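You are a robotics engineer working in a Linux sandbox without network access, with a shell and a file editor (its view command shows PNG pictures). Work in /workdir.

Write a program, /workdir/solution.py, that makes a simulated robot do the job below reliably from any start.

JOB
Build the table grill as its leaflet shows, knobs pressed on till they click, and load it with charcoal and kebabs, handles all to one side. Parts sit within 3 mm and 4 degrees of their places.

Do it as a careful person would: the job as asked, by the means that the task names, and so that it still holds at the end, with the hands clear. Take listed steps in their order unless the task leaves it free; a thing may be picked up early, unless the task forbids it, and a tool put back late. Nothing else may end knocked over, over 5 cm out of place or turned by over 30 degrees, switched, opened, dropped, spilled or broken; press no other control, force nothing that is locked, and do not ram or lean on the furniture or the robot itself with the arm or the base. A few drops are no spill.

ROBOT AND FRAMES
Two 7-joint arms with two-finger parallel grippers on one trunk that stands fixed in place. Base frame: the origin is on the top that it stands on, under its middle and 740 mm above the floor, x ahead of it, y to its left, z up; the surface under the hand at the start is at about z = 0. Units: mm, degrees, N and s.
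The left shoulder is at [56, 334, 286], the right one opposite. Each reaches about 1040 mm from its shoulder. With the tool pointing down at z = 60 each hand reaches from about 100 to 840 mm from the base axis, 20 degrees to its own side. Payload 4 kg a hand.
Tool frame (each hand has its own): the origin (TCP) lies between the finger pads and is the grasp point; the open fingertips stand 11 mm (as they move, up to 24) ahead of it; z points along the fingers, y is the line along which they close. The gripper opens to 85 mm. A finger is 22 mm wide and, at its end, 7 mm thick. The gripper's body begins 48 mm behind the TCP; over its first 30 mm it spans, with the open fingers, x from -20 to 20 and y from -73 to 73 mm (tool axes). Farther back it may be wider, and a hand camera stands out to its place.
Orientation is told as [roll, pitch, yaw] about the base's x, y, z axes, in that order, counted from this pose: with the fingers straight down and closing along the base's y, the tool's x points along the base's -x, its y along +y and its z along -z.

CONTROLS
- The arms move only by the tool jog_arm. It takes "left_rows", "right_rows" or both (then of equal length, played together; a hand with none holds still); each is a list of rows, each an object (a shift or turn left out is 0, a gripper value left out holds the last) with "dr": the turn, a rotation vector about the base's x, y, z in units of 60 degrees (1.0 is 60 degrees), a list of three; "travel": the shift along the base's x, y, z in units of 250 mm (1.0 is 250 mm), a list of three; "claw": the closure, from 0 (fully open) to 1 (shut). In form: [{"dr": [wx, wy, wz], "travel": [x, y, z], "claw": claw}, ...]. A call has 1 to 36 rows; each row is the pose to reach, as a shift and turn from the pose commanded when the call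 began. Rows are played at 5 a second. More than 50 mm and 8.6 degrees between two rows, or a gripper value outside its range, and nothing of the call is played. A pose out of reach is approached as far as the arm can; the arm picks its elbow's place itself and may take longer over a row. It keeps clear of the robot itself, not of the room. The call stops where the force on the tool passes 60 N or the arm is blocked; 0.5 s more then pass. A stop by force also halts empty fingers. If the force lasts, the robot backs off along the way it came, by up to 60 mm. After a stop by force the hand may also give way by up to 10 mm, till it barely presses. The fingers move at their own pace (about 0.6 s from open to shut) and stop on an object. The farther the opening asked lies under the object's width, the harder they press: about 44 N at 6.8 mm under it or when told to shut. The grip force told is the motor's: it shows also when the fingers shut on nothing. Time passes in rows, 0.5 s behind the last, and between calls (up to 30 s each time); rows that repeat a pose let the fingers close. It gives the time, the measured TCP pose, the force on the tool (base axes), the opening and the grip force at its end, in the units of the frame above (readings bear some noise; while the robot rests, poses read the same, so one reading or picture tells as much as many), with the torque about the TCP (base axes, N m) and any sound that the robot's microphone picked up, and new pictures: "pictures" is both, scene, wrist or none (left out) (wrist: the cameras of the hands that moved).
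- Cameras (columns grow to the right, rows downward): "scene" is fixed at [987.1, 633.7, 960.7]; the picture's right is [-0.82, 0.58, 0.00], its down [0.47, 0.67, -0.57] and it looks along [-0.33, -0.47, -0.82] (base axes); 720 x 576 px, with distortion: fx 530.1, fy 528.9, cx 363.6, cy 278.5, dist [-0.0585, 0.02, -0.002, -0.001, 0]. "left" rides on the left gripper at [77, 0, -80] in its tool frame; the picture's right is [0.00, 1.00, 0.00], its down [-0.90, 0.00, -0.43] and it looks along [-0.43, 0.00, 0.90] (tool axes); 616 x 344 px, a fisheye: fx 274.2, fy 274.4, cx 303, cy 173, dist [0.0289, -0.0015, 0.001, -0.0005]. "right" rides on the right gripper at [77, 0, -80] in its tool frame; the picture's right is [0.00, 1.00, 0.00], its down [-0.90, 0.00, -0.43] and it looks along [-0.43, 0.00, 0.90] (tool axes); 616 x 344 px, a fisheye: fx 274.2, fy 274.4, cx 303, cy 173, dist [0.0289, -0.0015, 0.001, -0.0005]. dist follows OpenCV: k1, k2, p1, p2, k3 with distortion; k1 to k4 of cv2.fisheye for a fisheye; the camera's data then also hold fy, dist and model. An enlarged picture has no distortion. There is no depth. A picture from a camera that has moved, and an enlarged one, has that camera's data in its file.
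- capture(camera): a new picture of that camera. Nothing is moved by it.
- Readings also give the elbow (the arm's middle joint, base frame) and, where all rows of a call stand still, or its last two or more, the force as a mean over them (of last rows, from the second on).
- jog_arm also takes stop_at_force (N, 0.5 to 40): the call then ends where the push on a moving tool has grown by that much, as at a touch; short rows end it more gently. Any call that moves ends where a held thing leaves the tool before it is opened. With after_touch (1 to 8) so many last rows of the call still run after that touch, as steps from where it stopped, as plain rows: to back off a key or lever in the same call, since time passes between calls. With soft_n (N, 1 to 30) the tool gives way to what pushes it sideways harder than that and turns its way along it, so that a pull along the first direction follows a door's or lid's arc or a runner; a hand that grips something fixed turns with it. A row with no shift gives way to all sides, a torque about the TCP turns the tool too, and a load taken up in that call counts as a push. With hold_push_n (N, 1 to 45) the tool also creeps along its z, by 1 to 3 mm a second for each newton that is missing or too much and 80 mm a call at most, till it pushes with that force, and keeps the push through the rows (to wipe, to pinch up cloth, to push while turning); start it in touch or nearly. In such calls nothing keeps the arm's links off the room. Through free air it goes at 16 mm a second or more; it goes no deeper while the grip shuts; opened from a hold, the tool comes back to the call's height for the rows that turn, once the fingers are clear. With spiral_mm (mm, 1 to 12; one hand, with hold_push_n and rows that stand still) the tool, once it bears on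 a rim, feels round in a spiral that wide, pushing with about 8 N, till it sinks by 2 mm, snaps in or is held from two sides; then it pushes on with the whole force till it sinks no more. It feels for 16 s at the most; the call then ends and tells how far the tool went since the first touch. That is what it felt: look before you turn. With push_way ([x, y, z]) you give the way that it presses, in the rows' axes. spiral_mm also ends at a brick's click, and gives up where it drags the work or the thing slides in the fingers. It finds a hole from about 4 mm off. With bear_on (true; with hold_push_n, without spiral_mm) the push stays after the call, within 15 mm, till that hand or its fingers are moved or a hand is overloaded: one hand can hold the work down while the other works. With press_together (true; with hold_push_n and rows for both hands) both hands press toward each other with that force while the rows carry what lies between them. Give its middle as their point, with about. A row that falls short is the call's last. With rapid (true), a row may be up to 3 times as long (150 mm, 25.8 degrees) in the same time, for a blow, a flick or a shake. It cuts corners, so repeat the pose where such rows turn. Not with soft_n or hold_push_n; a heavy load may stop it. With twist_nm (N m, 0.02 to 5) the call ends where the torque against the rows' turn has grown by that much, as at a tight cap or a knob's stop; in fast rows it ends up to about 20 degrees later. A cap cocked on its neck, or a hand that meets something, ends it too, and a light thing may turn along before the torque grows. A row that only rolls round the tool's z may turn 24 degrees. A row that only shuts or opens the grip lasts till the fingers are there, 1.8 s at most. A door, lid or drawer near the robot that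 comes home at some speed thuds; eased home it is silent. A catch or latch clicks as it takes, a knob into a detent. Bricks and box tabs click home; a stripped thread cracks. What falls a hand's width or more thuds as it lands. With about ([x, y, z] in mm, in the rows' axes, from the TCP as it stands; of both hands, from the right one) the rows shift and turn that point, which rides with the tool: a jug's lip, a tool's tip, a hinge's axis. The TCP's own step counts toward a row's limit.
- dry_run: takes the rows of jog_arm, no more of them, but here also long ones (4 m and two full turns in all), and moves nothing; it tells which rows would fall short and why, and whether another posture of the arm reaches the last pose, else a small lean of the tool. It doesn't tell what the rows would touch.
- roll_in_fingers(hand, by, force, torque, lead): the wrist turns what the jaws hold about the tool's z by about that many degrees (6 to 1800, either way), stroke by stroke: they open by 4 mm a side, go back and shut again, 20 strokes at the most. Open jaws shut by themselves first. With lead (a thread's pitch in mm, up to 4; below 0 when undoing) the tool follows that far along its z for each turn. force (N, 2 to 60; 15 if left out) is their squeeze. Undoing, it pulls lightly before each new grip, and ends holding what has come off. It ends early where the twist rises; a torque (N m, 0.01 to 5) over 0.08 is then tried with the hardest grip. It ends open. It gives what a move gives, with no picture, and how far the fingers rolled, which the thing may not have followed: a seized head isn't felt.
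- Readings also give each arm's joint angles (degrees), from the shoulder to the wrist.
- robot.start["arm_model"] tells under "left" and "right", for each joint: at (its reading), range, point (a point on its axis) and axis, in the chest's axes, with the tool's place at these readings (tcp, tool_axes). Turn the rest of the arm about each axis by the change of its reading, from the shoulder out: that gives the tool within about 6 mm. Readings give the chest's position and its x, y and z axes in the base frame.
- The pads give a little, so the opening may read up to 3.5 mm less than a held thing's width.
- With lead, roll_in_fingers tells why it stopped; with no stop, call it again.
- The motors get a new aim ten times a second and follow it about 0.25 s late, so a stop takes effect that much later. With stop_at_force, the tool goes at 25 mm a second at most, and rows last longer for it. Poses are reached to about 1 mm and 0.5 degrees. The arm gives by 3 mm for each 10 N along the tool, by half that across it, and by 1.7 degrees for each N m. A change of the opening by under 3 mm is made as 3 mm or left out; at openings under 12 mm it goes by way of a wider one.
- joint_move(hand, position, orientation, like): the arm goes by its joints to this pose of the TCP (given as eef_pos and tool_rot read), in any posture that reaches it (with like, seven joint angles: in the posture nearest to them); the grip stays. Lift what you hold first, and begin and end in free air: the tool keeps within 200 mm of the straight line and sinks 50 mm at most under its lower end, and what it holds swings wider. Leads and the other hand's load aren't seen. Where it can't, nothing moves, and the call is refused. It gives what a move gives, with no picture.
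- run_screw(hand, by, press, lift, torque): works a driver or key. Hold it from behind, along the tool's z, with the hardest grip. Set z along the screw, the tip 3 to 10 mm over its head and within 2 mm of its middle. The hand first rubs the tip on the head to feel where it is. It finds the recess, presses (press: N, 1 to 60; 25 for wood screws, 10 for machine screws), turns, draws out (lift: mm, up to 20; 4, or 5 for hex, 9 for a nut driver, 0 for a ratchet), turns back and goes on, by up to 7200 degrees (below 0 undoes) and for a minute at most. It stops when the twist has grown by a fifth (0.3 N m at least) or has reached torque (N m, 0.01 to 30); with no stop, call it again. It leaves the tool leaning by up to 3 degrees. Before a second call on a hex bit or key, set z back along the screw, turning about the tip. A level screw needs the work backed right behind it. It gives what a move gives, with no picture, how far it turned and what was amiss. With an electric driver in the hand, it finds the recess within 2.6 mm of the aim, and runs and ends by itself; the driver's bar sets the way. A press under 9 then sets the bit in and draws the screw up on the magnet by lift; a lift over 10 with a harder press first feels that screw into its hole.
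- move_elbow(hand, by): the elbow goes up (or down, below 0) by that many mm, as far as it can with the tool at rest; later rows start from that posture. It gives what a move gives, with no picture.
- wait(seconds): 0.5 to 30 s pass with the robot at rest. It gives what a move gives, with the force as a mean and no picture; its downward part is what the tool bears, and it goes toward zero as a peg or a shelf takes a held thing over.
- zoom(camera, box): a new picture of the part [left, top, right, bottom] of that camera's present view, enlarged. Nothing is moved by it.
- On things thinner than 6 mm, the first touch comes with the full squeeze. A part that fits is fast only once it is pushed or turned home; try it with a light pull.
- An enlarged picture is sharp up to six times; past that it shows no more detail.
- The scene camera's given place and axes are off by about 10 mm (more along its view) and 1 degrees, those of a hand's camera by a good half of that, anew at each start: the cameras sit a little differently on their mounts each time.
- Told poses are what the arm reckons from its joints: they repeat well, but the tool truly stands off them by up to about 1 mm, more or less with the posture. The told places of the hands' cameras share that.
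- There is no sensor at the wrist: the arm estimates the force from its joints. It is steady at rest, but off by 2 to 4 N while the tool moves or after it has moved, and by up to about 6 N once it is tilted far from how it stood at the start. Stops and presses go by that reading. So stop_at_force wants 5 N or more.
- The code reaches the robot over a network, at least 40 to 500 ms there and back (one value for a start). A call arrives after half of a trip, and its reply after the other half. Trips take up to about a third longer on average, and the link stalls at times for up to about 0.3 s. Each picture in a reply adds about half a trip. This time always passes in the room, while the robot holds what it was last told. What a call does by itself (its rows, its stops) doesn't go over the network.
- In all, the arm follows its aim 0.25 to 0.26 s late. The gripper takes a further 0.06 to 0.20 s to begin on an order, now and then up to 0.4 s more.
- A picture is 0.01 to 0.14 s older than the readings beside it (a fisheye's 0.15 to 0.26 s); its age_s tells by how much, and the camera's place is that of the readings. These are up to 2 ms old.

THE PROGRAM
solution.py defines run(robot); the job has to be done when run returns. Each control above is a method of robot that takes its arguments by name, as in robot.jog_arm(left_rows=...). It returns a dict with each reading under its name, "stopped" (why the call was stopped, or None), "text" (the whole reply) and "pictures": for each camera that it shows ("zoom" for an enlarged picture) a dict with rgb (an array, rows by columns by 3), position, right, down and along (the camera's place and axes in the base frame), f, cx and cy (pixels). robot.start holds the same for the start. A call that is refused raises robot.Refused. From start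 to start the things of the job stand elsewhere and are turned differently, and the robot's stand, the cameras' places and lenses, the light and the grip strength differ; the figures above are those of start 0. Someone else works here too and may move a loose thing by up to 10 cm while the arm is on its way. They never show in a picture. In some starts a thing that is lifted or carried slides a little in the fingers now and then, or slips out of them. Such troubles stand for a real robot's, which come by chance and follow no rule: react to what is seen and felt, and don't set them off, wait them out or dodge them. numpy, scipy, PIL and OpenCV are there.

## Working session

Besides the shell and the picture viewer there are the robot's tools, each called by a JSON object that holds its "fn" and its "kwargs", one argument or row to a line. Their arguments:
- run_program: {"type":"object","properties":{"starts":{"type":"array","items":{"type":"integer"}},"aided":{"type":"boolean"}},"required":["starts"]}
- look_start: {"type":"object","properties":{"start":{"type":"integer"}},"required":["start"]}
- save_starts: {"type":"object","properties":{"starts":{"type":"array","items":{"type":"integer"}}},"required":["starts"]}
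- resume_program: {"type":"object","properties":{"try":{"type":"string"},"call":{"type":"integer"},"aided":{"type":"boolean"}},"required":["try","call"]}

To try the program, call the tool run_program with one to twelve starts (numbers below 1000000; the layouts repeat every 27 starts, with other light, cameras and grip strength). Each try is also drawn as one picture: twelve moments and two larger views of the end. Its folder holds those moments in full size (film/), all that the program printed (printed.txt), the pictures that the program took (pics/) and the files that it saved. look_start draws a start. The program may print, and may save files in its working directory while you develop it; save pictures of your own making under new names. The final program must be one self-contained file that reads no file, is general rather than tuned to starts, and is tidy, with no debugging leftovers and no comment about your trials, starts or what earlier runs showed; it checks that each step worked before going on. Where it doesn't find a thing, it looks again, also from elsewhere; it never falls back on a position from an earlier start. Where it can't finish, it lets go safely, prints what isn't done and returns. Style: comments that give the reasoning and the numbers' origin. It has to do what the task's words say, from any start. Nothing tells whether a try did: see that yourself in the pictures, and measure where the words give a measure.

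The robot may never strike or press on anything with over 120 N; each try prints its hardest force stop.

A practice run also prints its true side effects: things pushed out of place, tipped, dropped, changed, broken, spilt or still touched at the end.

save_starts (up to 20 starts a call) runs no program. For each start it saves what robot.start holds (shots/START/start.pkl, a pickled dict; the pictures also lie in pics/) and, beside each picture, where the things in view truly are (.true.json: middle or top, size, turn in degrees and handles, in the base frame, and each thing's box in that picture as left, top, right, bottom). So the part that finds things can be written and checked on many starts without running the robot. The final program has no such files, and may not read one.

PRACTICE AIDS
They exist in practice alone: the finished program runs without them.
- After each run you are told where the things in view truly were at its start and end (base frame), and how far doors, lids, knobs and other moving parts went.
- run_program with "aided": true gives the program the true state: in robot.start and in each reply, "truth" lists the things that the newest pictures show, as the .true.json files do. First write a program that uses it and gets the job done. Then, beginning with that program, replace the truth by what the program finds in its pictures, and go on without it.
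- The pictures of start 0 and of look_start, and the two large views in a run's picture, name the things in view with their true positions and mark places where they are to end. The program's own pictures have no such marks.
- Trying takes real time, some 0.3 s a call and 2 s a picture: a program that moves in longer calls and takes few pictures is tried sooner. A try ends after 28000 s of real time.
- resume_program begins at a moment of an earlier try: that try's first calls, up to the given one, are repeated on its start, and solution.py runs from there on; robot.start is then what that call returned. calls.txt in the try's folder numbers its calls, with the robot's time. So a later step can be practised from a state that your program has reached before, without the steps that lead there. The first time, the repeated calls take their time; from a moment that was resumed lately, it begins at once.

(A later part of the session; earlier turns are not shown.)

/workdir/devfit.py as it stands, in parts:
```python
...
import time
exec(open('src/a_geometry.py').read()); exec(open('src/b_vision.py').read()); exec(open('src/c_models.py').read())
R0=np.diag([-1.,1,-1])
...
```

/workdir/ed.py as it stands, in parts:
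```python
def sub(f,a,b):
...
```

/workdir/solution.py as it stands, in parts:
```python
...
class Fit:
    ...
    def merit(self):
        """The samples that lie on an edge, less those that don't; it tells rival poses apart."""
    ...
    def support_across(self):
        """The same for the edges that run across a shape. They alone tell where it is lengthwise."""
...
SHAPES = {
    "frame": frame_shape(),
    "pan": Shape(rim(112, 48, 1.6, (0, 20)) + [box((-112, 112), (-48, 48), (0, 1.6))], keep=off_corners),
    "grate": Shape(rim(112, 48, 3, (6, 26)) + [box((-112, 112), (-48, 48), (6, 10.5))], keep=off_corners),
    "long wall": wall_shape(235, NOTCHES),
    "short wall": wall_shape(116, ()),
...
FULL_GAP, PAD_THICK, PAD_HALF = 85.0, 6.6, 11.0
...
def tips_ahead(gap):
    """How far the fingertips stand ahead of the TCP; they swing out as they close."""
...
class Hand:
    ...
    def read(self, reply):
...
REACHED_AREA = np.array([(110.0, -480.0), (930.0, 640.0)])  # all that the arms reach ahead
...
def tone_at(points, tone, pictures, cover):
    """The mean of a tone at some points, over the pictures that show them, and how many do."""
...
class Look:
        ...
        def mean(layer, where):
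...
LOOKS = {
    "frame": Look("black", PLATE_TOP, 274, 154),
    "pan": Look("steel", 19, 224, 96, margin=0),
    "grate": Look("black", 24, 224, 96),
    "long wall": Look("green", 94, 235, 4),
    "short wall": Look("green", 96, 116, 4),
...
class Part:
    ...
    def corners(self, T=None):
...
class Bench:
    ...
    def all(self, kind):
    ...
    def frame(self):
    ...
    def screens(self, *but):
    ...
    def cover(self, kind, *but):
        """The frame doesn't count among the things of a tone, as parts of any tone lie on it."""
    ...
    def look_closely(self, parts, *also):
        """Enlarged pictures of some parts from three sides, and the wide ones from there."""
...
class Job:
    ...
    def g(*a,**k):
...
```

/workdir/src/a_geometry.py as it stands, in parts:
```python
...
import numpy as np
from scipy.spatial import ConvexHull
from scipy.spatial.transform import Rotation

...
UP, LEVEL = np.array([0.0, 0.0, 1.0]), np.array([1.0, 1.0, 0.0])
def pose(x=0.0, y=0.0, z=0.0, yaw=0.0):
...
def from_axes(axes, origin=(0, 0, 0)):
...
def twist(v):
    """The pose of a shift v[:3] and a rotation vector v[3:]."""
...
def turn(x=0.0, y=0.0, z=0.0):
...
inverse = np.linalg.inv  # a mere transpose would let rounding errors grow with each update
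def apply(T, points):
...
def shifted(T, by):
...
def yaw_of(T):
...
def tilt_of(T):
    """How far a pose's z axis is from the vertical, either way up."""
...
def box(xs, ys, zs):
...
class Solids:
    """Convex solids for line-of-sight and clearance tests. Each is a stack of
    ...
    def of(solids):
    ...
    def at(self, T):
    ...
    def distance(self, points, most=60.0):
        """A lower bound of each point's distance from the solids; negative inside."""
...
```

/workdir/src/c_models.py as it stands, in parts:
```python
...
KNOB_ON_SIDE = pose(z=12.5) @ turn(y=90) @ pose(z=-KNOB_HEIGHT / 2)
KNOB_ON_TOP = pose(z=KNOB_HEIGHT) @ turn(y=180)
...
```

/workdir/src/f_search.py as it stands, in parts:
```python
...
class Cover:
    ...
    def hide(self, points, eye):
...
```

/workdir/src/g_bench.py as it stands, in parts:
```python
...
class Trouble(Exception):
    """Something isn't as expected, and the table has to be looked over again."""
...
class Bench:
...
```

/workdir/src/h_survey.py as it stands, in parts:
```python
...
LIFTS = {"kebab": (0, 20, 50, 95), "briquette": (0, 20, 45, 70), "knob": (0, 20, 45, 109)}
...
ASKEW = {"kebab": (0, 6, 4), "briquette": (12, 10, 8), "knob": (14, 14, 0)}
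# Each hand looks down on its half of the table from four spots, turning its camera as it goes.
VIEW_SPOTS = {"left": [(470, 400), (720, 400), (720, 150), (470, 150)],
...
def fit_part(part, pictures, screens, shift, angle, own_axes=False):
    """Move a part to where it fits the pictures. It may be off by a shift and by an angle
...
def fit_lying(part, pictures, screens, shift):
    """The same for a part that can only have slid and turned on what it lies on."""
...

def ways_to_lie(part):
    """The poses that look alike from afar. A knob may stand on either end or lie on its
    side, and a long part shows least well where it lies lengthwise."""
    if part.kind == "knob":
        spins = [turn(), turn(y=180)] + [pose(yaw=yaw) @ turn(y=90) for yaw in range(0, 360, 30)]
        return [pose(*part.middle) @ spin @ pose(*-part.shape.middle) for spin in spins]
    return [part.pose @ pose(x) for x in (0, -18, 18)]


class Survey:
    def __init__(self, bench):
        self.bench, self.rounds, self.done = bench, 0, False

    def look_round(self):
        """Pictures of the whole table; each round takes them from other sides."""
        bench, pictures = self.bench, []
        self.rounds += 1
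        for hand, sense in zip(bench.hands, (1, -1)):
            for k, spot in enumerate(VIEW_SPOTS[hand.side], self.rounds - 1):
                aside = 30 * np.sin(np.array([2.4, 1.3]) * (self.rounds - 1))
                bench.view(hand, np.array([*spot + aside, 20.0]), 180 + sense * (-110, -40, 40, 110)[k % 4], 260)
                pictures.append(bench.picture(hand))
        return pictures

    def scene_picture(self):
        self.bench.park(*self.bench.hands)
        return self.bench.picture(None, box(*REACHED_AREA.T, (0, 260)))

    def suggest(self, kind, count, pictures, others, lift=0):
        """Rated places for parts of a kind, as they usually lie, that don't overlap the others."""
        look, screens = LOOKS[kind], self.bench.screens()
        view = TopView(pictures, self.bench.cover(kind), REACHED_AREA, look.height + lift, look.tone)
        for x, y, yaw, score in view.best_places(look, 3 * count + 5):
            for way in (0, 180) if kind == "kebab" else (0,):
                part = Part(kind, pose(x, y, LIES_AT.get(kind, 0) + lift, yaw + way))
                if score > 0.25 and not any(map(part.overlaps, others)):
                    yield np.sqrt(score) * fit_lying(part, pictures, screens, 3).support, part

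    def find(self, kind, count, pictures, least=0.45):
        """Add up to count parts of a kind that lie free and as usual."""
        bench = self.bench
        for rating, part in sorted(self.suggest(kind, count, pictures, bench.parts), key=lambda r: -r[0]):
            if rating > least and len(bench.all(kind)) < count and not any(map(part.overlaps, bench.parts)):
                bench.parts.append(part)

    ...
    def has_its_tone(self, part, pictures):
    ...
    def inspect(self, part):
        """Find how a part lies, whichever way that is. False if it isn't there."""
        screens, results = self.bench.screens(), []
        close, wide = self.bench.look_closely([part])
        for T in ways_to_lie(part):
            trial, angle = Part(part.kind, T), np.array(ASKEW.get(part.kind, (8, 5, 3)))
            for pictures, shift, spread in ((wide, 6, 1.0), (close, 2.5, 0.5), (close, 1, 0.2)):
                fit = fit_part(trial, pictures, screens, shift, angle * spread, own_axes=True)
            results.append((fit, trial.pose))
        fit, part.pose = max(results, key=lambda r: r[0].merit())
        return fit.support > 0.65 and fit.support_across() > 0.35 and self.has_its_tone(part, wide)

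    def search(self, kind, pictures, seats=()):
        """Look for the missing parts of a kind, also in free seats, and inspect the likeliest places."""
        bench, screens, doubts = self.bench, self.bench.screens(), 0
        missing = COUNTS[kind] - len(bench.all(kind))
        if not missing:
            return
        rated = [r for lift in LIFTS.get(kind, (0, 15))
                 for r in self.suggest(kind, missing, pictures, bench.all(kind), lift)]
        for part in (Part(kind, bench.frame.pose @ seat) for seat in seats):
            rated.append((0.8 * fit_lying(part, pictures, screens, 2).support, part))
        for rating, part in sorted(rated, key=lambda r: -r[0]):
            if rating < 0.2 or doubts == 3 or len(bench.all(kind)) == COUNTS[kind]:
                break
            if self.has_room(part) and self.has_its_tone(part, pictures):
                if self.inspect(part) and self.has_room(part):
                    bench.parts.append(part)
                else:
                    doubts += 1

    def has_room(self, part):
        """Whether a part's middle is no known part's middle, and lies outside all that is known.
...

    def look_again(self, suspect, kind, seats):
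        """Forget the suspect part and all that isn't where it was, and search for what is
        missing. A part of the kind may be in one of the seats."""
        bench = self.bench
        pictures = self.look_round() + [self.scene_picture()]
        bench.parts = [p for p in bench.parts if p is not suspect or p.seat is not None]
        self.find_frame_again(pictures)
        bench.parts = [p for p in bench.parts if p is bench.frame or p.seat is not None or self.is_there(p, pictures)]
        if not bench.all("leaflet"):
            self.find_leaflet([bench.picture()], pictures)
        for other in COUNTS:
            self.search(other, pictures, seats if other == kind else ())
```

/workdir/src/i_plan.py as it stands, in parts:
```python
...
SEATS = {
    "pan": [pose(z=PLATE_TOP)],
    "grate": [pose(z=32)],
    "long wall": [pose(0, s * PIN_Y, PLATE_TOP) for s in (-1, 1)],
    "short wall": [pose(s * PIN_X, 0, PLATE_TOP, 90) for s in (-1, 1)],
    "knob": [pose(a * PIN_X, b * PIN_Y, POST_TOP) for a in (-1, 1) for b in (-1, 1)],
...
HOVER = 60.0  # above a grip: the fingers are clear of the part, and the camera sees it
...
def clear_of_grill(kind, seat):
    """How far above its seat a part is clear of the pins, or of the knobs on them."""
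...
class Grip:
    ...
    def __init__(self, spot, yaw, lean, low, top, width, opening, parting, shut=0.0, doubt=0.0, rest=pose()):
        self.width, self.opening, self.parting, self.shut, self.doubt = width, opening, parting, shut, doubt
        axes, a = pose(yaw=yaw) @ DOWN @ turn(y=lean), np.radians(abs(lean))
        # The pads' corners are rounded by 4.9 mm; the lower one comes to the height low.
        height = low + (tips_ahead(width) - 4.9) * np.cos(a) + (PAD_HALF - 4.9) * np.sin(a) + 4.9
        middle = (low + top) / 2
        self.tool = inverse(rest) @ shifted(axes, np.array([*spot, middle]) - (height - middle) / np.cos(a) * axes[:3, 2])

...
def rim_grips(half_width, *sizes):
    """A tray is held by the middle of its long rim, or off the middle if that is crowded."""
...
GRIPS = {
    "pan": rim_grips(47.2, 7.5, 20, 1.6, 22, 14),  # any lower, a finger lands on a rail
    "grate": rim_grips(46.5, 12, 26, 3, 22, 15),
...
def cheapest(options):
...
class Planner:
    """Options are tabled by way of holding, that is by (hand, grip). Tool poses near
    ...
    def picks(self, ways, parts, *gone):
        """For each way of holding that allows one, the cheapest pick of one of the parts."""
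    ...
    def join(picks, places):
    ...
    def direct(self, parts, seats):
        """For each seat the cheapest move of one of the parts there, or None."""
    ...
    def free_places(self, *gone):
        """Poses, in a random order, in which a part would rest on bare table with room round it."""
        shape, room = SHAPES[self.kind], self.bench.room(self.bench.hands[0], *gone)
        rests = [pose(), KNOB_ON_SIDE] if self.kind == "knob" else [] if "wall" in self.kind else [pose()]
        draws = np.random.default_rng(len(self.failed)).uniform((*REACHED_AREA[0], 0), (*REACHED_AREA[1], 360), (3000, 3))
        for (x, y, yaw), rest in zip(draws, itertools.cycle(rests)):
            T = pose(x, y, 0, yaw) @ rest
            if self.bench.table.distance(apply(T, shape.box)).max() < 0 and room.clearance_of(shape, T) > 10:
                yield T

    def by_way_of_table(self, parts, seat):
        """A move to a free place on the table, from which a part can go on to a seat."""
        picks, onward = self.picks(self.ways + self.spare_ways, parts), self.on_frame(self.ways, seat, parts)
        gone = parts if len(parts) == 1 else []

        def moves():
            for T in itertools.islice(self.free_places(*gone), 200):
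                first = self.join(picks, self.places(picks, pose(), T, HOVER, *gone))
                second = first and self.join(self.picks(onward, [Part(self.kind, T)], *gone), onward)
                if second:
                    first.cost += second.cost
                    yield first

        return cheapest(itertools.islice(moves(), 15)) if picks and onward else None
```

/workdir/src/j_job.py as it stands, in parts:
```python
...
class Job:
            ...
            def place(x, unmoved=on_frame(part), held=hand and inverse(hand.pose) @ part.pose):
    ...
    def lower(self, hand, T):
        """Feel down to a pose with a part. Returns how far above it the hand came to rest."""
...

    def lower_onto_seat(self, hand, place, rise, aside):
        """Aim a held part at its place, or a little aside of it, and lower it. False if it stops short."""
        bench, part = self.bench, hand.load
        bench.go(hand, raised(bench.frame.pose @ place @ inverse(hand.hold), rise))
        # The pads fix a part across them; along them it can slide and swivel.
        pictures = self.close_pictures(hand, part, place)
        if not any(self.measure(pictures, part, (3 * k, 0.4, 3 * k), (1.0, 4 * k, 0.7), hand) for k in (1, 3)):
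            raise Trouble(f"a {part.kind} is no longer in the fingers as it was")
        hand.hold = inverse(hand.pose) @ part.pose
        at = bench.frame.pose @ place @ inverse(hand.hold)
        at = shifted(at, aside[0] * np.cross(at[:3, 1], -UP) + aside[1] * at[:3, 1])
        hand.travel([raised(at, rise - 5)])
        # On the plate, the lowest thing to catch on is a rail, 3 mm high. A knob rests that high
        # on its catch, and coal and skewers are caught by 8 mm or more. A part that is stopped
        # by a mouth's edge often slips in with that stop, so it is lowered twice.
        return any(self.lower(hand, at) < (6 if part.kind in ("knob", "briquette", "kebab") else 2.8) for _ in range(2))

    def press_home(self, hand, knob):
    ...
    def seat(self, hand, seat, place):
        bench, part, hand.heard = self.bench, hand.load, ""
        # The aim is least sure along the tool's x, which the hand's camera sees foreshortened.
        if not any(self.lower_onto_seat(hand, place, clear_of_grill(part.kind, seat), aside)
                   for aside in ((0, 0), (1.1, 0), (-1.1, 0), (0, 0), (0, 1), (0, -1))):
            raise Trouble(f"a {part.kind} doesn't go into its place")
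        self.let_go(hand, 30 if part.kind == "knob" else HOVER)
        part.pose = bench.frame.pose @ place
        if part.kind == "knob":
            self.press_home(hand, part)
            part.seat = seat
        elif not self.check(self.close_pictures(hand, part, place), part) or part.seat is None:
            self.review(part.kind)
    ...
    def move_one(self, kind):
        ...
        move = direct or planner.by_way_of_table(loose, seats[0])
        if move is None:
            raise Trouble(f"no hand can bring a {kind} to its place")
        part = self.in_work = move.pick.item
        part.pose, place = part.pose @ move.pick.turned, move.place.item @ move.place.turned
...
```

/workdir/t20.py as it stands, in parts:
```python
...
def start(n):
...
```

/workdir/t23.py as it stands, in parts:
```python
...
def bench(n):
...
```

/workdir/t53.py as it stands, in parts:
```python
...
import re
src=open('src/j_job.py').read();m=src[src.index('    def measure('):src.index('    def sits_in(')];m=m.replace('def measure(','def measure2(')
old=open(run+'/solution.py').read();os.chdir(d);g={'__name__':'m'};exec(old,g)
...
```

```bash
cd /workdir && cp -r src src_v2 && python - <<'E'
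from ed import sub
sub('a_geometry.py',"from scipy.spatial import ConvexHull\n","from scipy.ndimage import map_coordinates\nfrom scipy.spatial import ConvexHull\n")
sub('i_plan.py','''        # The pads' corners are rounded by 4.9 mm; the lower one comes to the height low.
        height = low + (tips_ahead(width) - 4.9) * np.cos(a) + (PAD_HALF - 4.9) * np.sin(a) + 4.9
''','''        height = low + tips_ahead(width) * np.cos(a) + PAD_HALF * np.sin(a)  # of the TCP
''')
sub('i_plan.py','rim_grips(47.2, 7.5, 20','rim_grips(47.2, 8.5, 20')
sub('h_survey.py','''def ways_to_lie(part):
    """The poses that look alike from afar. A knob may stand on either end or lie on its
    side, and a long part shows least well where it lies lengthwise."""
    if part.kind == "knob":
        spins = [turn(), turn(y=180)] + [pose(yaw=yaw) @ turn(y=90) for yaw in range(0, 360, 30)]
        return [pose(*part.middle) @ spin @ pose(*-part.shape.middle) for spin in spins]
    return [part.pose @ pose(x) for x in (0, -18, 18)]
''','''def ways_to_lie(part):
    """The poses that look alike from afar. A knob may stand on either end or lie on its
    side, and a large part that doesn't lie as usual may be upside down."""
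    spins = [turn()]
    if part.kind == "knob":
        spins += [turn(y=180)] + [pose(yaw=yaw) @ turn(y=90) for yaw in range(0, 360, 30)]
    elif part.kind not in LIFTS and (tilt_of(part.pose) > 1 or part.pose[2, 2] < 0):
        spins += [turn(y=180)]
    return [part.pose @ pose(*part.shape.middle) @ spin @ pose(*-part.shape.middle) for spin in spins]


def fit_freely(part, close, wide, screens):
    """Move a part to where it fits best, whichever way it lies. Parallel edges can hold a fit
    at a wrong tilt or a bar's width too far, so it is shaken out of there a few times."""
    angle, middle = np.array(ASKEW.get(part.kind, (8, 5, 3))), pose(*part.shape.middle)

    def fitted(T):
        trial = Part(part.kind, T)
        for pictures, shift, spread in ((wide, 6, 1.0), (close, 2.5, 0.5), (close, 1, 0.2)):
            fit = fit_part(trial, pictures, screens, shift, angle * spread, own_axes=True)
        return fit.merit(), fit, trial.pose

    results = [fitted(T) for T in ways_to_lie(part)]
    for shake in () if part.kind == "knob" else SHAKES:
        results.append(fitted(max(results, key=lambda r: r[0])[2] @ middle @ twist(shake) @ inverse(middle)))
    _, fit, part.pose = max(results, key=lambda r: r[0])
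    return fit


def likeliest_pose(shape, evidence, rng):
    """The pose, of all in space, that gathers most evidence in a shape, and the share of its
    points that have some. Poses are drawn at random, and then ever closer about the best."""
    outline = shape.points[::1 + len(shape.points) // 30] - shape.middle
    points, corner = np.r_[0.93 * outline, 0.5 * outline], np.r_[REACHED_AREA[0], -VOXEL]
    places = corner + VOXEL * np.array(np.unravel_index(np.argsort(-evidence, None)[:2000], evidence.shape)).T
    places, spins = np.tile(places, (3, 1)), Rotation.random(6000, rng)
    for shift in np.geomspace(25, 1, 25):
        spots = points @ spins.inv().as_matrix() + places[:, None]
        gathered = map_coordinates(evidence, ((spots - corner) / VOXEL).T, order=1, cval=evidence.min())
        best = np.argsort(-gathered.sum(0))[:300]
        result = from_axes(spins[best[0]].as_matrix(), places[best[0]]), np.mean(gathered[:, best[0]] > 0)
        shakes = shift * rng.normal(size=(3000, 6)) * rng.uniform(size=(3000, 1))
        places = places[best.repeat(10)] + shakes[:, :3]
        spins = Rotation.from_rotvec(shakes[:, 3:], degrees=True) * spins[best.repeat(10)]
    return result[0] @ pose(*-shape.middle), result[1]
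''')
sub('h_survey.py','''# Each hand looks down''','''SHAKES = [sense * np.array(shake) for shake in ((16, 0, 0, 0, 0, 0), (0, 0, 4, 10, 0, 0), (0, 0, 4, 0, 6, 0))
          for sense in (1, -1)]
VOXEL = 8.0
# Each hand looks down''')
sub('h_survey.py','''    def find(self, kind''','''    def suggest_askew(self, kind, pictures):
        """A rated pose for a large part that may lie any way round: each picture that shows
        its tone at a point over the table speaks for that point, and each other against it."""
        axes = [np.arange(low, high, VOXEL) for low, high in (*REACHED_AREA.T, (-VOXEL, 200))]
        grid = np.stack(np.meshgrid(*axes, indexing="ij"), -1)
        free = (self.bench.table.distance(grid.reshape(-1, 3)).reshape(grid.shape[:3]) < 50) & (grid[..., 2] >= 0)
        tone, views = tone_at(grid[free], LOOKS[kind].tone, pictures, self.bench.cover(kind))
        evidence = np.full(free.shape, -5.0)
        evidence[free] = views * (tone - 0.55)
        T, share = likeliest_pose(SHAPES[kind], evidence, np.random.default_rng(self.rounds))
        return 0.6 * share, Part(kind, T)

    def find(self, kind''')
s=open('src/h_survey.py').read()
a=s.index('        screens, results = self.bench.screens(), []\n        close, wide');b=s.index('        return fit.support > 0.65 and fit.support_across()')
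s=s[:a]+'''        close, wide = self.bench.look_closely([part])
        fit = fit_freely(part, close, wide, self.bench.screens())
'''+s[b:]
open('src/h_survey.py','w').write(s)
sub('h_survey.py','''        for part in (Part(kind, bench.frame.pose @ seat) for seat in seats):
            rated.append((0.8 * fit_lying(part, pictures, screens, 2).support, part))
''','''        if self.done and kind not in LIFTS:
            rated.append(self.suggest_askew(kind, pictures))
        # The grill is dark and full of edges, so a fit on it proves less than one on the table.
        for part in (Part(kind, bench.frame.pose @ seat) for seat in seats):
            rated.append((0.4 * fit_lying(part, pictures, screens, 2).support, part))
''')
sub('h_survey.py','''                if self.inspect(part) and self.has_room(part):''','''                if self.inspect(part) and self.has_room(part) and self.depth_in_things(part) < 3.5:''')
sub('h_survey.py','''    def look_again(''','''    def depth_in_things(self, part):
        """How far a part would reach into the table or a known part; thin ones count as far."""
        points = apply(part.pose, part.shape.points)
        trays = Solids.of(p.corners() * [1, 1, 0] + np.outer(p.corners()[:, 2] > p.middle[2], UP) * (p.pose[2, 3] + 10.5)
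                          for p in self.bench.all("grate"))
        return -min(points[:, 2].min(), (self.bench.screens(*self.bench.all("frame")) + trays).distance(points).min())

    def look_again(''')
E
cat > t61.py <<'E'
# t61.py RUN: replays a record with its own solution; runs the new askew search and the new free fit beside the old ones
import sys,os,glob,copy,time,numpy as np
run=os.path.abspath('runs/'+sys.argv[1]);d='/tmp/mock'+sys.argv[1];os.makedirs(d,exist_ok=True);what=sys.argv[3]
new={'__name__':'n'};exec(''.join(open(p).read() for p in sorted(glob.glob('src/*.py'))),new)
old=open(run+'/solution.py').read();os.chdir(d);g={'__name__':'m'};exec(old,g)
S=g['Survey'];os_=S.search;P=g['_p']
def conv(s):
    b=new['Bench'].__new__(new['Bench']);b.__dict__.update(s.bench.__dict__);n=new['Survey'](b);n.rounds=s.rounds;n.done=True;return n
TR={}
ot=g['_truth']
def tr(r):
    ot(r)
    for t in r.get('truth',[]): TR.setdefault(t['name'],[]).append((g['REC'].n,t))
g['_truth']=tr
def truth(p):
    c=[t for k,v in TR.items() if p.kind.split()[0][:4] in k for n,t in v if n>g['REC'].n-14]
    t=min(c,key=lambda t:np.linalg.norm(t['centre']-p.middle),default=None)
    return t and 'TRUE d=%s yaw %s tilt %s'%(np.round(p.middle-t['centre']),t['yaw'],t.get('tilt'))
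def search(s,kind,pics,seats=()):
    if 's' in what and s.done and g['COUNTS'][kind]>len(s.bench.all(kind)) and kind not in g['LIFTS']:
        t=time.time();n=conv(s);r,p=n.suggest_askew(kind,pics);print(g['REC'].n,'askew',kind,'%.2f'%r,P(p.pose),truth(p),n.has_room(p),n.has_its_tone(p,pics),'%.0fs'%(time.time()-t),flush=True)
    return os_(s,kind,pics,seats)
S.search=search
B=g['Bench'];ol=B.look_closely;K={}
def lc(b,parts,*a): K['r']=ol(b,parts,*a);return K['r']
B.look_closely=lc;oi=S.inspect
def insp(s,p):
    q=new['Part'](p.kind,p.pose.copy());r=oi(s,p)
    if 'i' in what:
        t=time.time();n=conv(s);f=new['fit_freely'](q,*K['r'],s.bench.screens())
        print(g['REC'].n,'inspect',p.kind,r,P(p.pose),'new',P(q.pose),'%.2f %.2f'%(f.support,f.support_across()),'depth %.1f'%n.depth_in_things(q),truth(q),'%.0fs'%(time.time()-t),flush=True)
    return r
S.inspect=insp
g['REC']=g['Recorder'](None,run+'/trace.pkl',int(sys.argv[2]),False)
sys.stdout=type('O',(),{'write':lambda s,t:t.startswith(('Trouble','the ','a ','no ')) or sys.__stdout__.write(t),'flush':lambda s:sys.__stdout__.flush()})()
try: g['_run'](g['REC'])
except g['EndOfRecord'] as e: print('end of record')
E
(python t61.py 029_start55 180 si > /tmp/a.txt 2>&1 &) ; python t61.py 029_start58 310 si 2>&1 | grep -v "^ *$" | cut -c1-200;  grep -v "^ *$" /tmp/a.txt | cut -c1-200
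```

```text
81 askew pan 0.60 [879.8 281.9 45.1 | 93.8 90.4] TRUE d=[165. 357.  18.] yaw 80.0 tilt 9 True True 4s
93 inspect pan True [700.7 -78.7 3.5 | 79.3 8.8] new [700.7 -78.7 3.5 | 79.3 8.8] 0.82 0.68 depth -5.2 TRUE d=[ -4.  -4. -14.] yaw 80.0 tilt 9 2s
105 inspect briquette False [461.8 497.3 0.3 | -4.9 8.0] new [454.8 502.1 9.7 | -4.7 30.9] 0.66 0.50 depth 5.0 TRUE d=[-304.  305.    8.] yaw 97.0 tilt 0 2s
114 inspect briquette True [437.9 324.1 -4.6 | 175.8 10.4] new [435.8 322.3 1.3 | 175.3 16.8] 0.69 0.49 depth 4.8 TRUE d=[-255.  173.    1.] yaw 84.0 tilt 0 2s
125 inspect briquette False [215.8 636.1 61.9 | -1.2 4.1] new [208.4 648.0 66.6 | -2.7 58.8] 0.45 0.51 depth -54.2 TRUE d=[-481.  491.   60.] yaw 84.0 tilt 0 2s
153 askew pan 0.60 [700.6 -74.1 0.7 | 73.2 15.6] TRUE d=[ -2.   0. -17.] yaw 80.0 tilt 9 True True 3s
163 inspect pan True [700.8 -78.5 3.8 | 79.3 8.6] new [705.3 -74.8 17.0 | 79.8 8.9] 0.90 0.99 depth -18.5 TRUE d=[ 0. -0. -0.] yaw 80.0 tilt 9 2s
175 inspect briquette True [458.1 333.3 -6.8 | -4.7 10.8] new [445.0 338.0 -12.9 | -4.7 22.4] 0.69 0.54 depth 16.0 TRUE d=[-245.  188.  -14.] yaw 84.0 tilt 0 1s
185 inspect briquette False [454.1 525.2 -0.1 | -4.1 18.2] new [472.5 525.6 8.7 | -4.8 9.8] 0.58 0.27 depth 3.3 TRUE d=[-287.  319.    9.] yaw 97.0 tilt 0 1s
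194 inspect briquette True [477.8 335.0 -1.7 | -4.5 4.1] new [459.0 336.9 -17.0 | -4.7 3.4] 0.59 0.38 depth 17.5 TRUE d=[-231.  193.  -17.] yaw 84.0 tilt 0 1s
224 askew pan 0.59 [699.8 -72.7 37.4 | 88.1 73.6] TRUE d=[-8. -0. 16.] yaw 83.0 tilt 18 True True 1s
end of record
81 askew pan 0.60 [681.4 -163.3 27.3 | -67.8 173.7] TRUE d=[ -1. -14.  -2.] yaw 107.0 tilt 5 True True 3s
91 inspect pan True [683.1 -147.4 8.7 | 107.5 4.6] new [683.1 -147.4 8.7 | 107.5 4.6] 0.92 0.96 depth -17.9 TRUE d=[ 0.  1. -0.] yaw 107.0 tilt 5 2s
136 askew grate 0.60 [552.2 249.7 76.6 | 81.4 121.9] TRUE d=[ 8.  3. -4.] yaw 79.0 tilt 59 True True 4s
147 inspect grate False [552.2 87.7 12.2 | 91.1 0.4] new [552.2 87.0 12.1 | 91.1 0.7] 0.73 0.70 depth 0.2 TRUE d=[  21. -160.  -44.] yaw 79.0 tilt 59 2s
168 askew grate 0.60 [555.4 246.8 73.0 | 80.3 115.0] TRUE d=[10.  0. -6.] yaw 79.0 tilt 59 True True 3s
179 inspect grate False [551.9 86.6 12.7 | 91.5 1.0] new [552.6 86.4 11.1 | 90.7 2.9] 0.81 0.61 depth 0.5 TRUE d=[  21. -161.  -45.] yaw 79.0 tilt 59 2s
end of record
```

```bash
cd /workdir && python - <<'E'
from ed import sub
s=open('src/h_survey.py').read()
a=s.index('    def depth_in_things');b=s.index('    def look_again(')
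s=s[:a]+'''    def lies_clear(self, part):
        """Whether a part reaches no farther into the table or other parts than a fit may err."""
        shape = part.shape
        half = np.maximum(shape.box.max(0) - shape.middle - 3.5, 0)
        core = apply(part.pose, shape.middle + np.clip(shape.points - shape.middle, -half, half))
        cut = self.bench.screens(self.bench.frame).hide(core, part.middle)
        return np.mean(cut | (core[:, 2] < 0)) < 0.05

'''+s[b:]
open('src/h_survey.py','w').write(s)
sub('h_survey.py','self.depth_in_things(part) < 3.5','self.lies_clear(part)')
sub('h_survey.py','return 0.6 * share,','return 0.5 * share,')
sub('h_survey.py','''SHAKES = [sense * np.array(shake) for shake in ((16, 0, 0, 0, 0, 0), (0, 0, 4, 10, 0, 0), (0, 0, 4, 0, 6, 0))
          for sense in (1, -1)]
''','''SHAKES = [sense * shake for shake in np.diag([16, 8, 12, 10, 6, 0])[:5] for sense in (1, -1)]
''')
sub('t61.py' and './t61.py',"'depth %.1f'%n.depth_in_things(q)","'clear',n.lies_clear(q)")

# --- seating ---
sub('j_job.py','''    def lower_onto_seat(self, hand, place, rise, aside):
        """Aim a held part at its place, or a little aside of it, and lower it. False if it stops short."""''','''    def lower_onto_seat(self, hand, place, rise, aside, slack):
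        """Aim a held part at its place, or a little aside of it, and lower it. False if it
        stops short by more than the slack."""''')
sub('j_job.py','''        # On the plate, the lowest thing to catch on is a rail, 3 mm high. A knob rests that high
        # on its catch, and coal and skewers are caught by 8 mm or more. A part that is stopped
        # by a mouth's edge often slips in with that stop, so it is lowered twice.
        return any(self.lower(hand, at) < (6 if part.kind in ("knob", "briquette", "kebab") else 2.8) for _ in range(2))
''','''        # A part that is stopped by a mouth's edge often slips in with that stop, so it is lowered twice.
        return any(self.lower(hand, at) < slack for _ in range(2))
''')
sub('j_job.py','''        # The aim is least sure along the tool's x, which the hand's camera sees foreshortened.
        if not any(self.lower_onto_seat(hand, place, clear_of_grill(part.kind, seat), aside)
                   for aside in ((0, 0), (1.1, 0), (-1.1, 0), (0, 0), (0, 1), (0, -1))):
            raise Trouble(f"a {part.kind} doesn't go into its place")
''','''        # The aim is least sure along the tool's x, which the hand's camera sees foreshortened.
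        for tries, aside in enumerate(((0, 0), (1.1, 0), (-1.1, 0), (0, 0), (0, 1), (0, -1))):
            # A part that misses is caught 8 mm or more too high; only pan and grate can rest on something
            # lower. Heights are measured to 3 mm, so after three tries the check has the last word.
            slack = 2.8 if part.kind in ("pan", "grate") and tries < 3 else 6.5
            if self.lower_onto_seat(hand, place, clear_of_grill(part.kind, seat), aside, slack):
                break
        else:
            raise Trouble(f"a {part.kind} doesn't go into its place")
''')
sub('j_job.py','''        if move is None:
            raise''','''        if move is None:
            self.in_work = loose[0]  # it may have been seen wrongly
            raise''')
# --- planner ---
sub('i_plan.py','''        """A move to a free place on the table, from which a part can go on to a seat."""''','''        """A move to a free place on the table, from which a part can go on to a seat. Failing
        that, to one where it is nearer upright, or can be taken in more ways."""''')
sub('i_plan.py','''        def moves():
            for T in itertools.islice(self.free_places(*gone), 200):
                first = self.join(picks, self.places(picks, pose(), T, HOVER, *gone))
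                second = first and self.join(self.picks(onward, [Part(self.kind, T)], *gone), onward)
                if second:
                    first.cost += second.cost
                    yield first

        return cheapest(itertools.islice(moves(), 15)) if picks and onward else None
''','''        def moves():
            for T in itertools.islice(self.free_places(*gone), 300):
                if first := self.join(picks, self.places(picks, pose(), T, HOVER, *gone)):
                    then = self.picks(self.ways + self.spare_ways, [Part(self.kind, T)], *gone)
                    second = self.join(then, onward)
                    first.cost += second.cost if second else 30 - 10 * T[2, 2] - len(then) / 4
                    yield first

        return cheapest(itertools.islice(moves(), 30)) if picks and onward else None
''')
sub('i_plan.py','''rests = [pose(), KNOB_ON_SIDE] if self.kind == "knob" else [] if "wall" in self.kind else [pose()]''','''rests = [pose(), KNOB_ON_SIDE, KNOB_ON_TOP] if self.kind == "knob" else [] if "wall" in self.kind else [pose()]''')
E
cat > t62.py <<'E'
# t62.py KIND N seed RUN...: Monte Carlo of the planner with one part of a kind astray
import sys,glob,pickle,time,numpy as np
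g={'__name__':'n'};exec(''.join(open(p).read() for p in sorted(glob.glob('src/*.py'))),g);globals().update({k:v for k,v in g.items() if k[0]!='_'})
np.set_printoptions(precision=0,suppress=True)
class Rb: pass
def bench(run):
    r=Rb();r.start=pickle.load(open('shots/3/start.pkl','rb'));b=Bench(r);L=pickle.load(open(f'{run}/layout.pkl','rb'))
    b.parts=[Part(*p) for p in L['parts']];b.holders=[Part(*p) for p in L['holders']];b.table=Solids(L['table']);return b
def upto(b,kind,rng):
    for k,seats in SEATS.items():
        ps=b.all(k);seats=list(seats)
        if k==kind:
            i=rng.permutation(len(ps));j=rng.permutation(len(ps))
            for a,c in zip(i[1:],j[1:]): ps[a].pose,ps[a].seat=b.frame.pose@seats[c],seats[c]
            return ps[i[0]],seats[j[0]]
        for p,s in zip(ps,seats): p.pose,p.seat=b.frame.pose@s,s
def free(b,p,T,m):
    pts=apply(T,np.r_[p.shape.points,p.shape.box*.9+p.shape.middle*.1]);S=b.screens(p)+sum((h.shape.at(h.pose) for h in b.holders),Solids())
    others=np.vstack([apply(q.pose,q.shape.points) for q in b.parts if q is not p]);c=apply(T,p.shape.middle)
    f=apply(inverse(b.frame.pose),pts)
    return S.distance(pts).min()>m and Solids.of([apply(T,p.shape.corners)]).distance(others).min()>m and c[0]<840 and -415<c[1]<570 and pts[:,1].min()>-430 and not np.any((abs(f[:,0])<137)&(abs(f[:,1])<77))
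def astray(b,p,rng):
    while True:
        a=rng.uniform(0,2*np.pi);d=np.array([np.cos(a),np.sin(a),0])
        if p.kind=='knob':   # rolls till it meets something
            rest=[pose(),KNOB_ON_SIDE,KNOB_ON_SIDE,KNOB_ON_SIDE,KNOB_ON_TOP][rng.integers(5)];T=pose(*p.pose[:2,3],0,rng.uniform(0,360))@rest
            if not free(b,p,T,0): continue
            for _ in range(int(rng.uniform(0,150)/3)):
                if not free(b,p,shifted(T,3*d),0): break
                T=shifted(T,3*d)
            return T
        T=shifted(p.pose@pose(yaw=rng.normal()*12),d*rng.uniform(30,100))
        if free(b,p,T,3): return T
if __name__=='__main__':
    kind,N,seed=sys.argv[1],int(sys.argv[2]),int(sys.argv[3]);rng=np.random.default_rng(seed);runs=[r[:-11] for r in glob.glob('runs/*/layout.pkl')];res=[];t0=time.time()
    for n in range(N):
        run=runs[rng.integers(len(runs))];b=bench(run);p,seat=upto(b,kind,rng);p.pose=T0=astray(b,p,rng);o=''
        for step in range(6):
            pl=Planner(b,kind,[pose(9999)]*step*0);m=pl.direct([p],[seat])[0]
            if m: break
            m=pl.by_way_of_table([p],seat)
            if not m: step=-1;break
            p.pose=m.place.item;o+=' %.0f'%np.degrees(np.arccos(p.pose[2,2]))
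        res.append(step)
        if step<0 or step>3: print(run[5:],'steps',step,o,apply(T0,p.shape.middle),'z',T0[:3,2].round(1).tolist(),'yaw %.0f'%yaw_of(T0),'in frame',apply(inverse(b.frame.pose),p.middle),'picks',len(pl.picks(pl.ways+pl.spare_ways,[p])),flush=True)
    print(kind,dict(zip(*map(np.ndarray.tolist,np.unique(res,return_counts=True)))),'%.0f s'%(time.time()-t0))
E
(timeout 560 python t62.py knob 50 1 > /tmp/a.txt 2>&1 &) ; timeout 280 python t62.py grate 150 1; timeout 280 python t62.py pan 150 1; sleep 20; cat /tmp/a.txt
```

```text
grate {0: 150} 234 s
029_start59 steps -1  [ 834. -275.   10.] z [0.0, 0.0, 1.0] yaw 85 in frame [-371. -282.   10.] picks 0
029_start58 steps -1  [ 824. -169.   10.] z [0.0, 0.0, 1.0] yaw 99 in frame [-216. -296.   10.] picks 0
029_start57 steps -1  [ 824. -245.   10.] z [0.0, 0.0, 1.0] yaw 91 in frame [-346. -335.   10.] picks 0
029_start56 steps -1  [ 838. -168.   10.] z [0.0, 0.0, 1.0] yaw 85 in frame [-295. -281.   10.] picks 2
029_start58 steps -1  [ 818. -254.   10.] z [0.0, 0.0, 1.0] yaw 100 in frame [-301. -300.   10.] picks 0
029_start57 steps -1  [ 837. -306.   10.] z [0.0, 0.0, 1.0] yaw 94 in frame [-407. -350.   10.] picks 0
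029_start57 steps -1  [ 829. -288.   10.] z [0.0, 0.0, 1.0] yaw 87 in frame [-390. -341.   10.] picks 0
029_start57 steps -1  [ 825. -222.   10.] z [0.0, 0.0, 1.0] yaw 101 in frame [-324. -335.   10.] picks 0
029_start57 steps -1  [ 834. -301.   10.] z [0.0, 0.0, 1.0] yaw 95 in frame [-403. -346.   10.] picks 0
pan {-1: 9, 0: 141} 107 s
029_start57 steps -1  [589. 122.  12.] z [-0.8, -0.7, 0.0] yaw -139 in frame [ 16. -93.  12.] picks 0
029_start57 steps -1  [587. 140.  12.] z [-0.2, 1.0, 0.0] yaw 103 in frame [ 33. -91.  12.] picks 0
```

```bash
cd /workdir && ls && wc -l src/*.py && cat /tmp/a.txt | tail -30 && ps aux | grep python | head
```

```text
ba0.py
ba1.py
build.py
calib.pkl
dev
dev.py
devfit.py
dv.py
ed.py
ev.sh
explib.py
last.py
lg.sh
mock.py
pics
press.py
resume.sh
runs
sheet.py
shots
solution.py
src
src_v1
src_v2
st.py
start0
t1.py
t10.py
t11.py
t12.py
t13.py
t14.py
t15.py
t16.py
t17.py
t18.py
t19.py
t2.py
t20.py
t21.py
t22.py
t23.py
t24.py
t25.py
t26.py
t27.py
t28.py
t29.py
t3.py
t30.py
t31.py
t32.py
t4.py
t40.py
t41.py
t42.py
t5.py
t50.py
t51.py
t52.py
t53.py
t54.py
t6.py
t60.py
t61.py
t62.py
t7.py
t8.py
t9.py
tab.py
tr.py
tri.py
tt.py
view
xs.py
   199 src/a_geometry.py
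   226 src/b_vision.py
   136 src/c_models.py
   269 src/d_hand.py
    64 src/e_calibrate.py
   140 src/f_search.py
   215 src/g_bench.py
   299 src/h_survey.py
   171 src/i_plan.py
   302 src/j_job.py
  2021 total
029_start57 steps -1  [589. 122.  12.] z [-0.8, -0.7, 0.0] yaw -139 in frame [ 16. -93.  12.] picks 0
029_start57 steps -1  [587. 140.  12.] z [-0.2, 1.0, 0.0] yaw 103 in frame [ 33. -91.  12.] picks 0
029_start58 steps -1  [461. 101.  12.] z [0.4, 0.9, 0.0] yaw 69 in frame [17. 92. 12.] picks 0
agent    10726  0.0  0.0   4320  2620 ?        S    07:49   0:00 grep python
```

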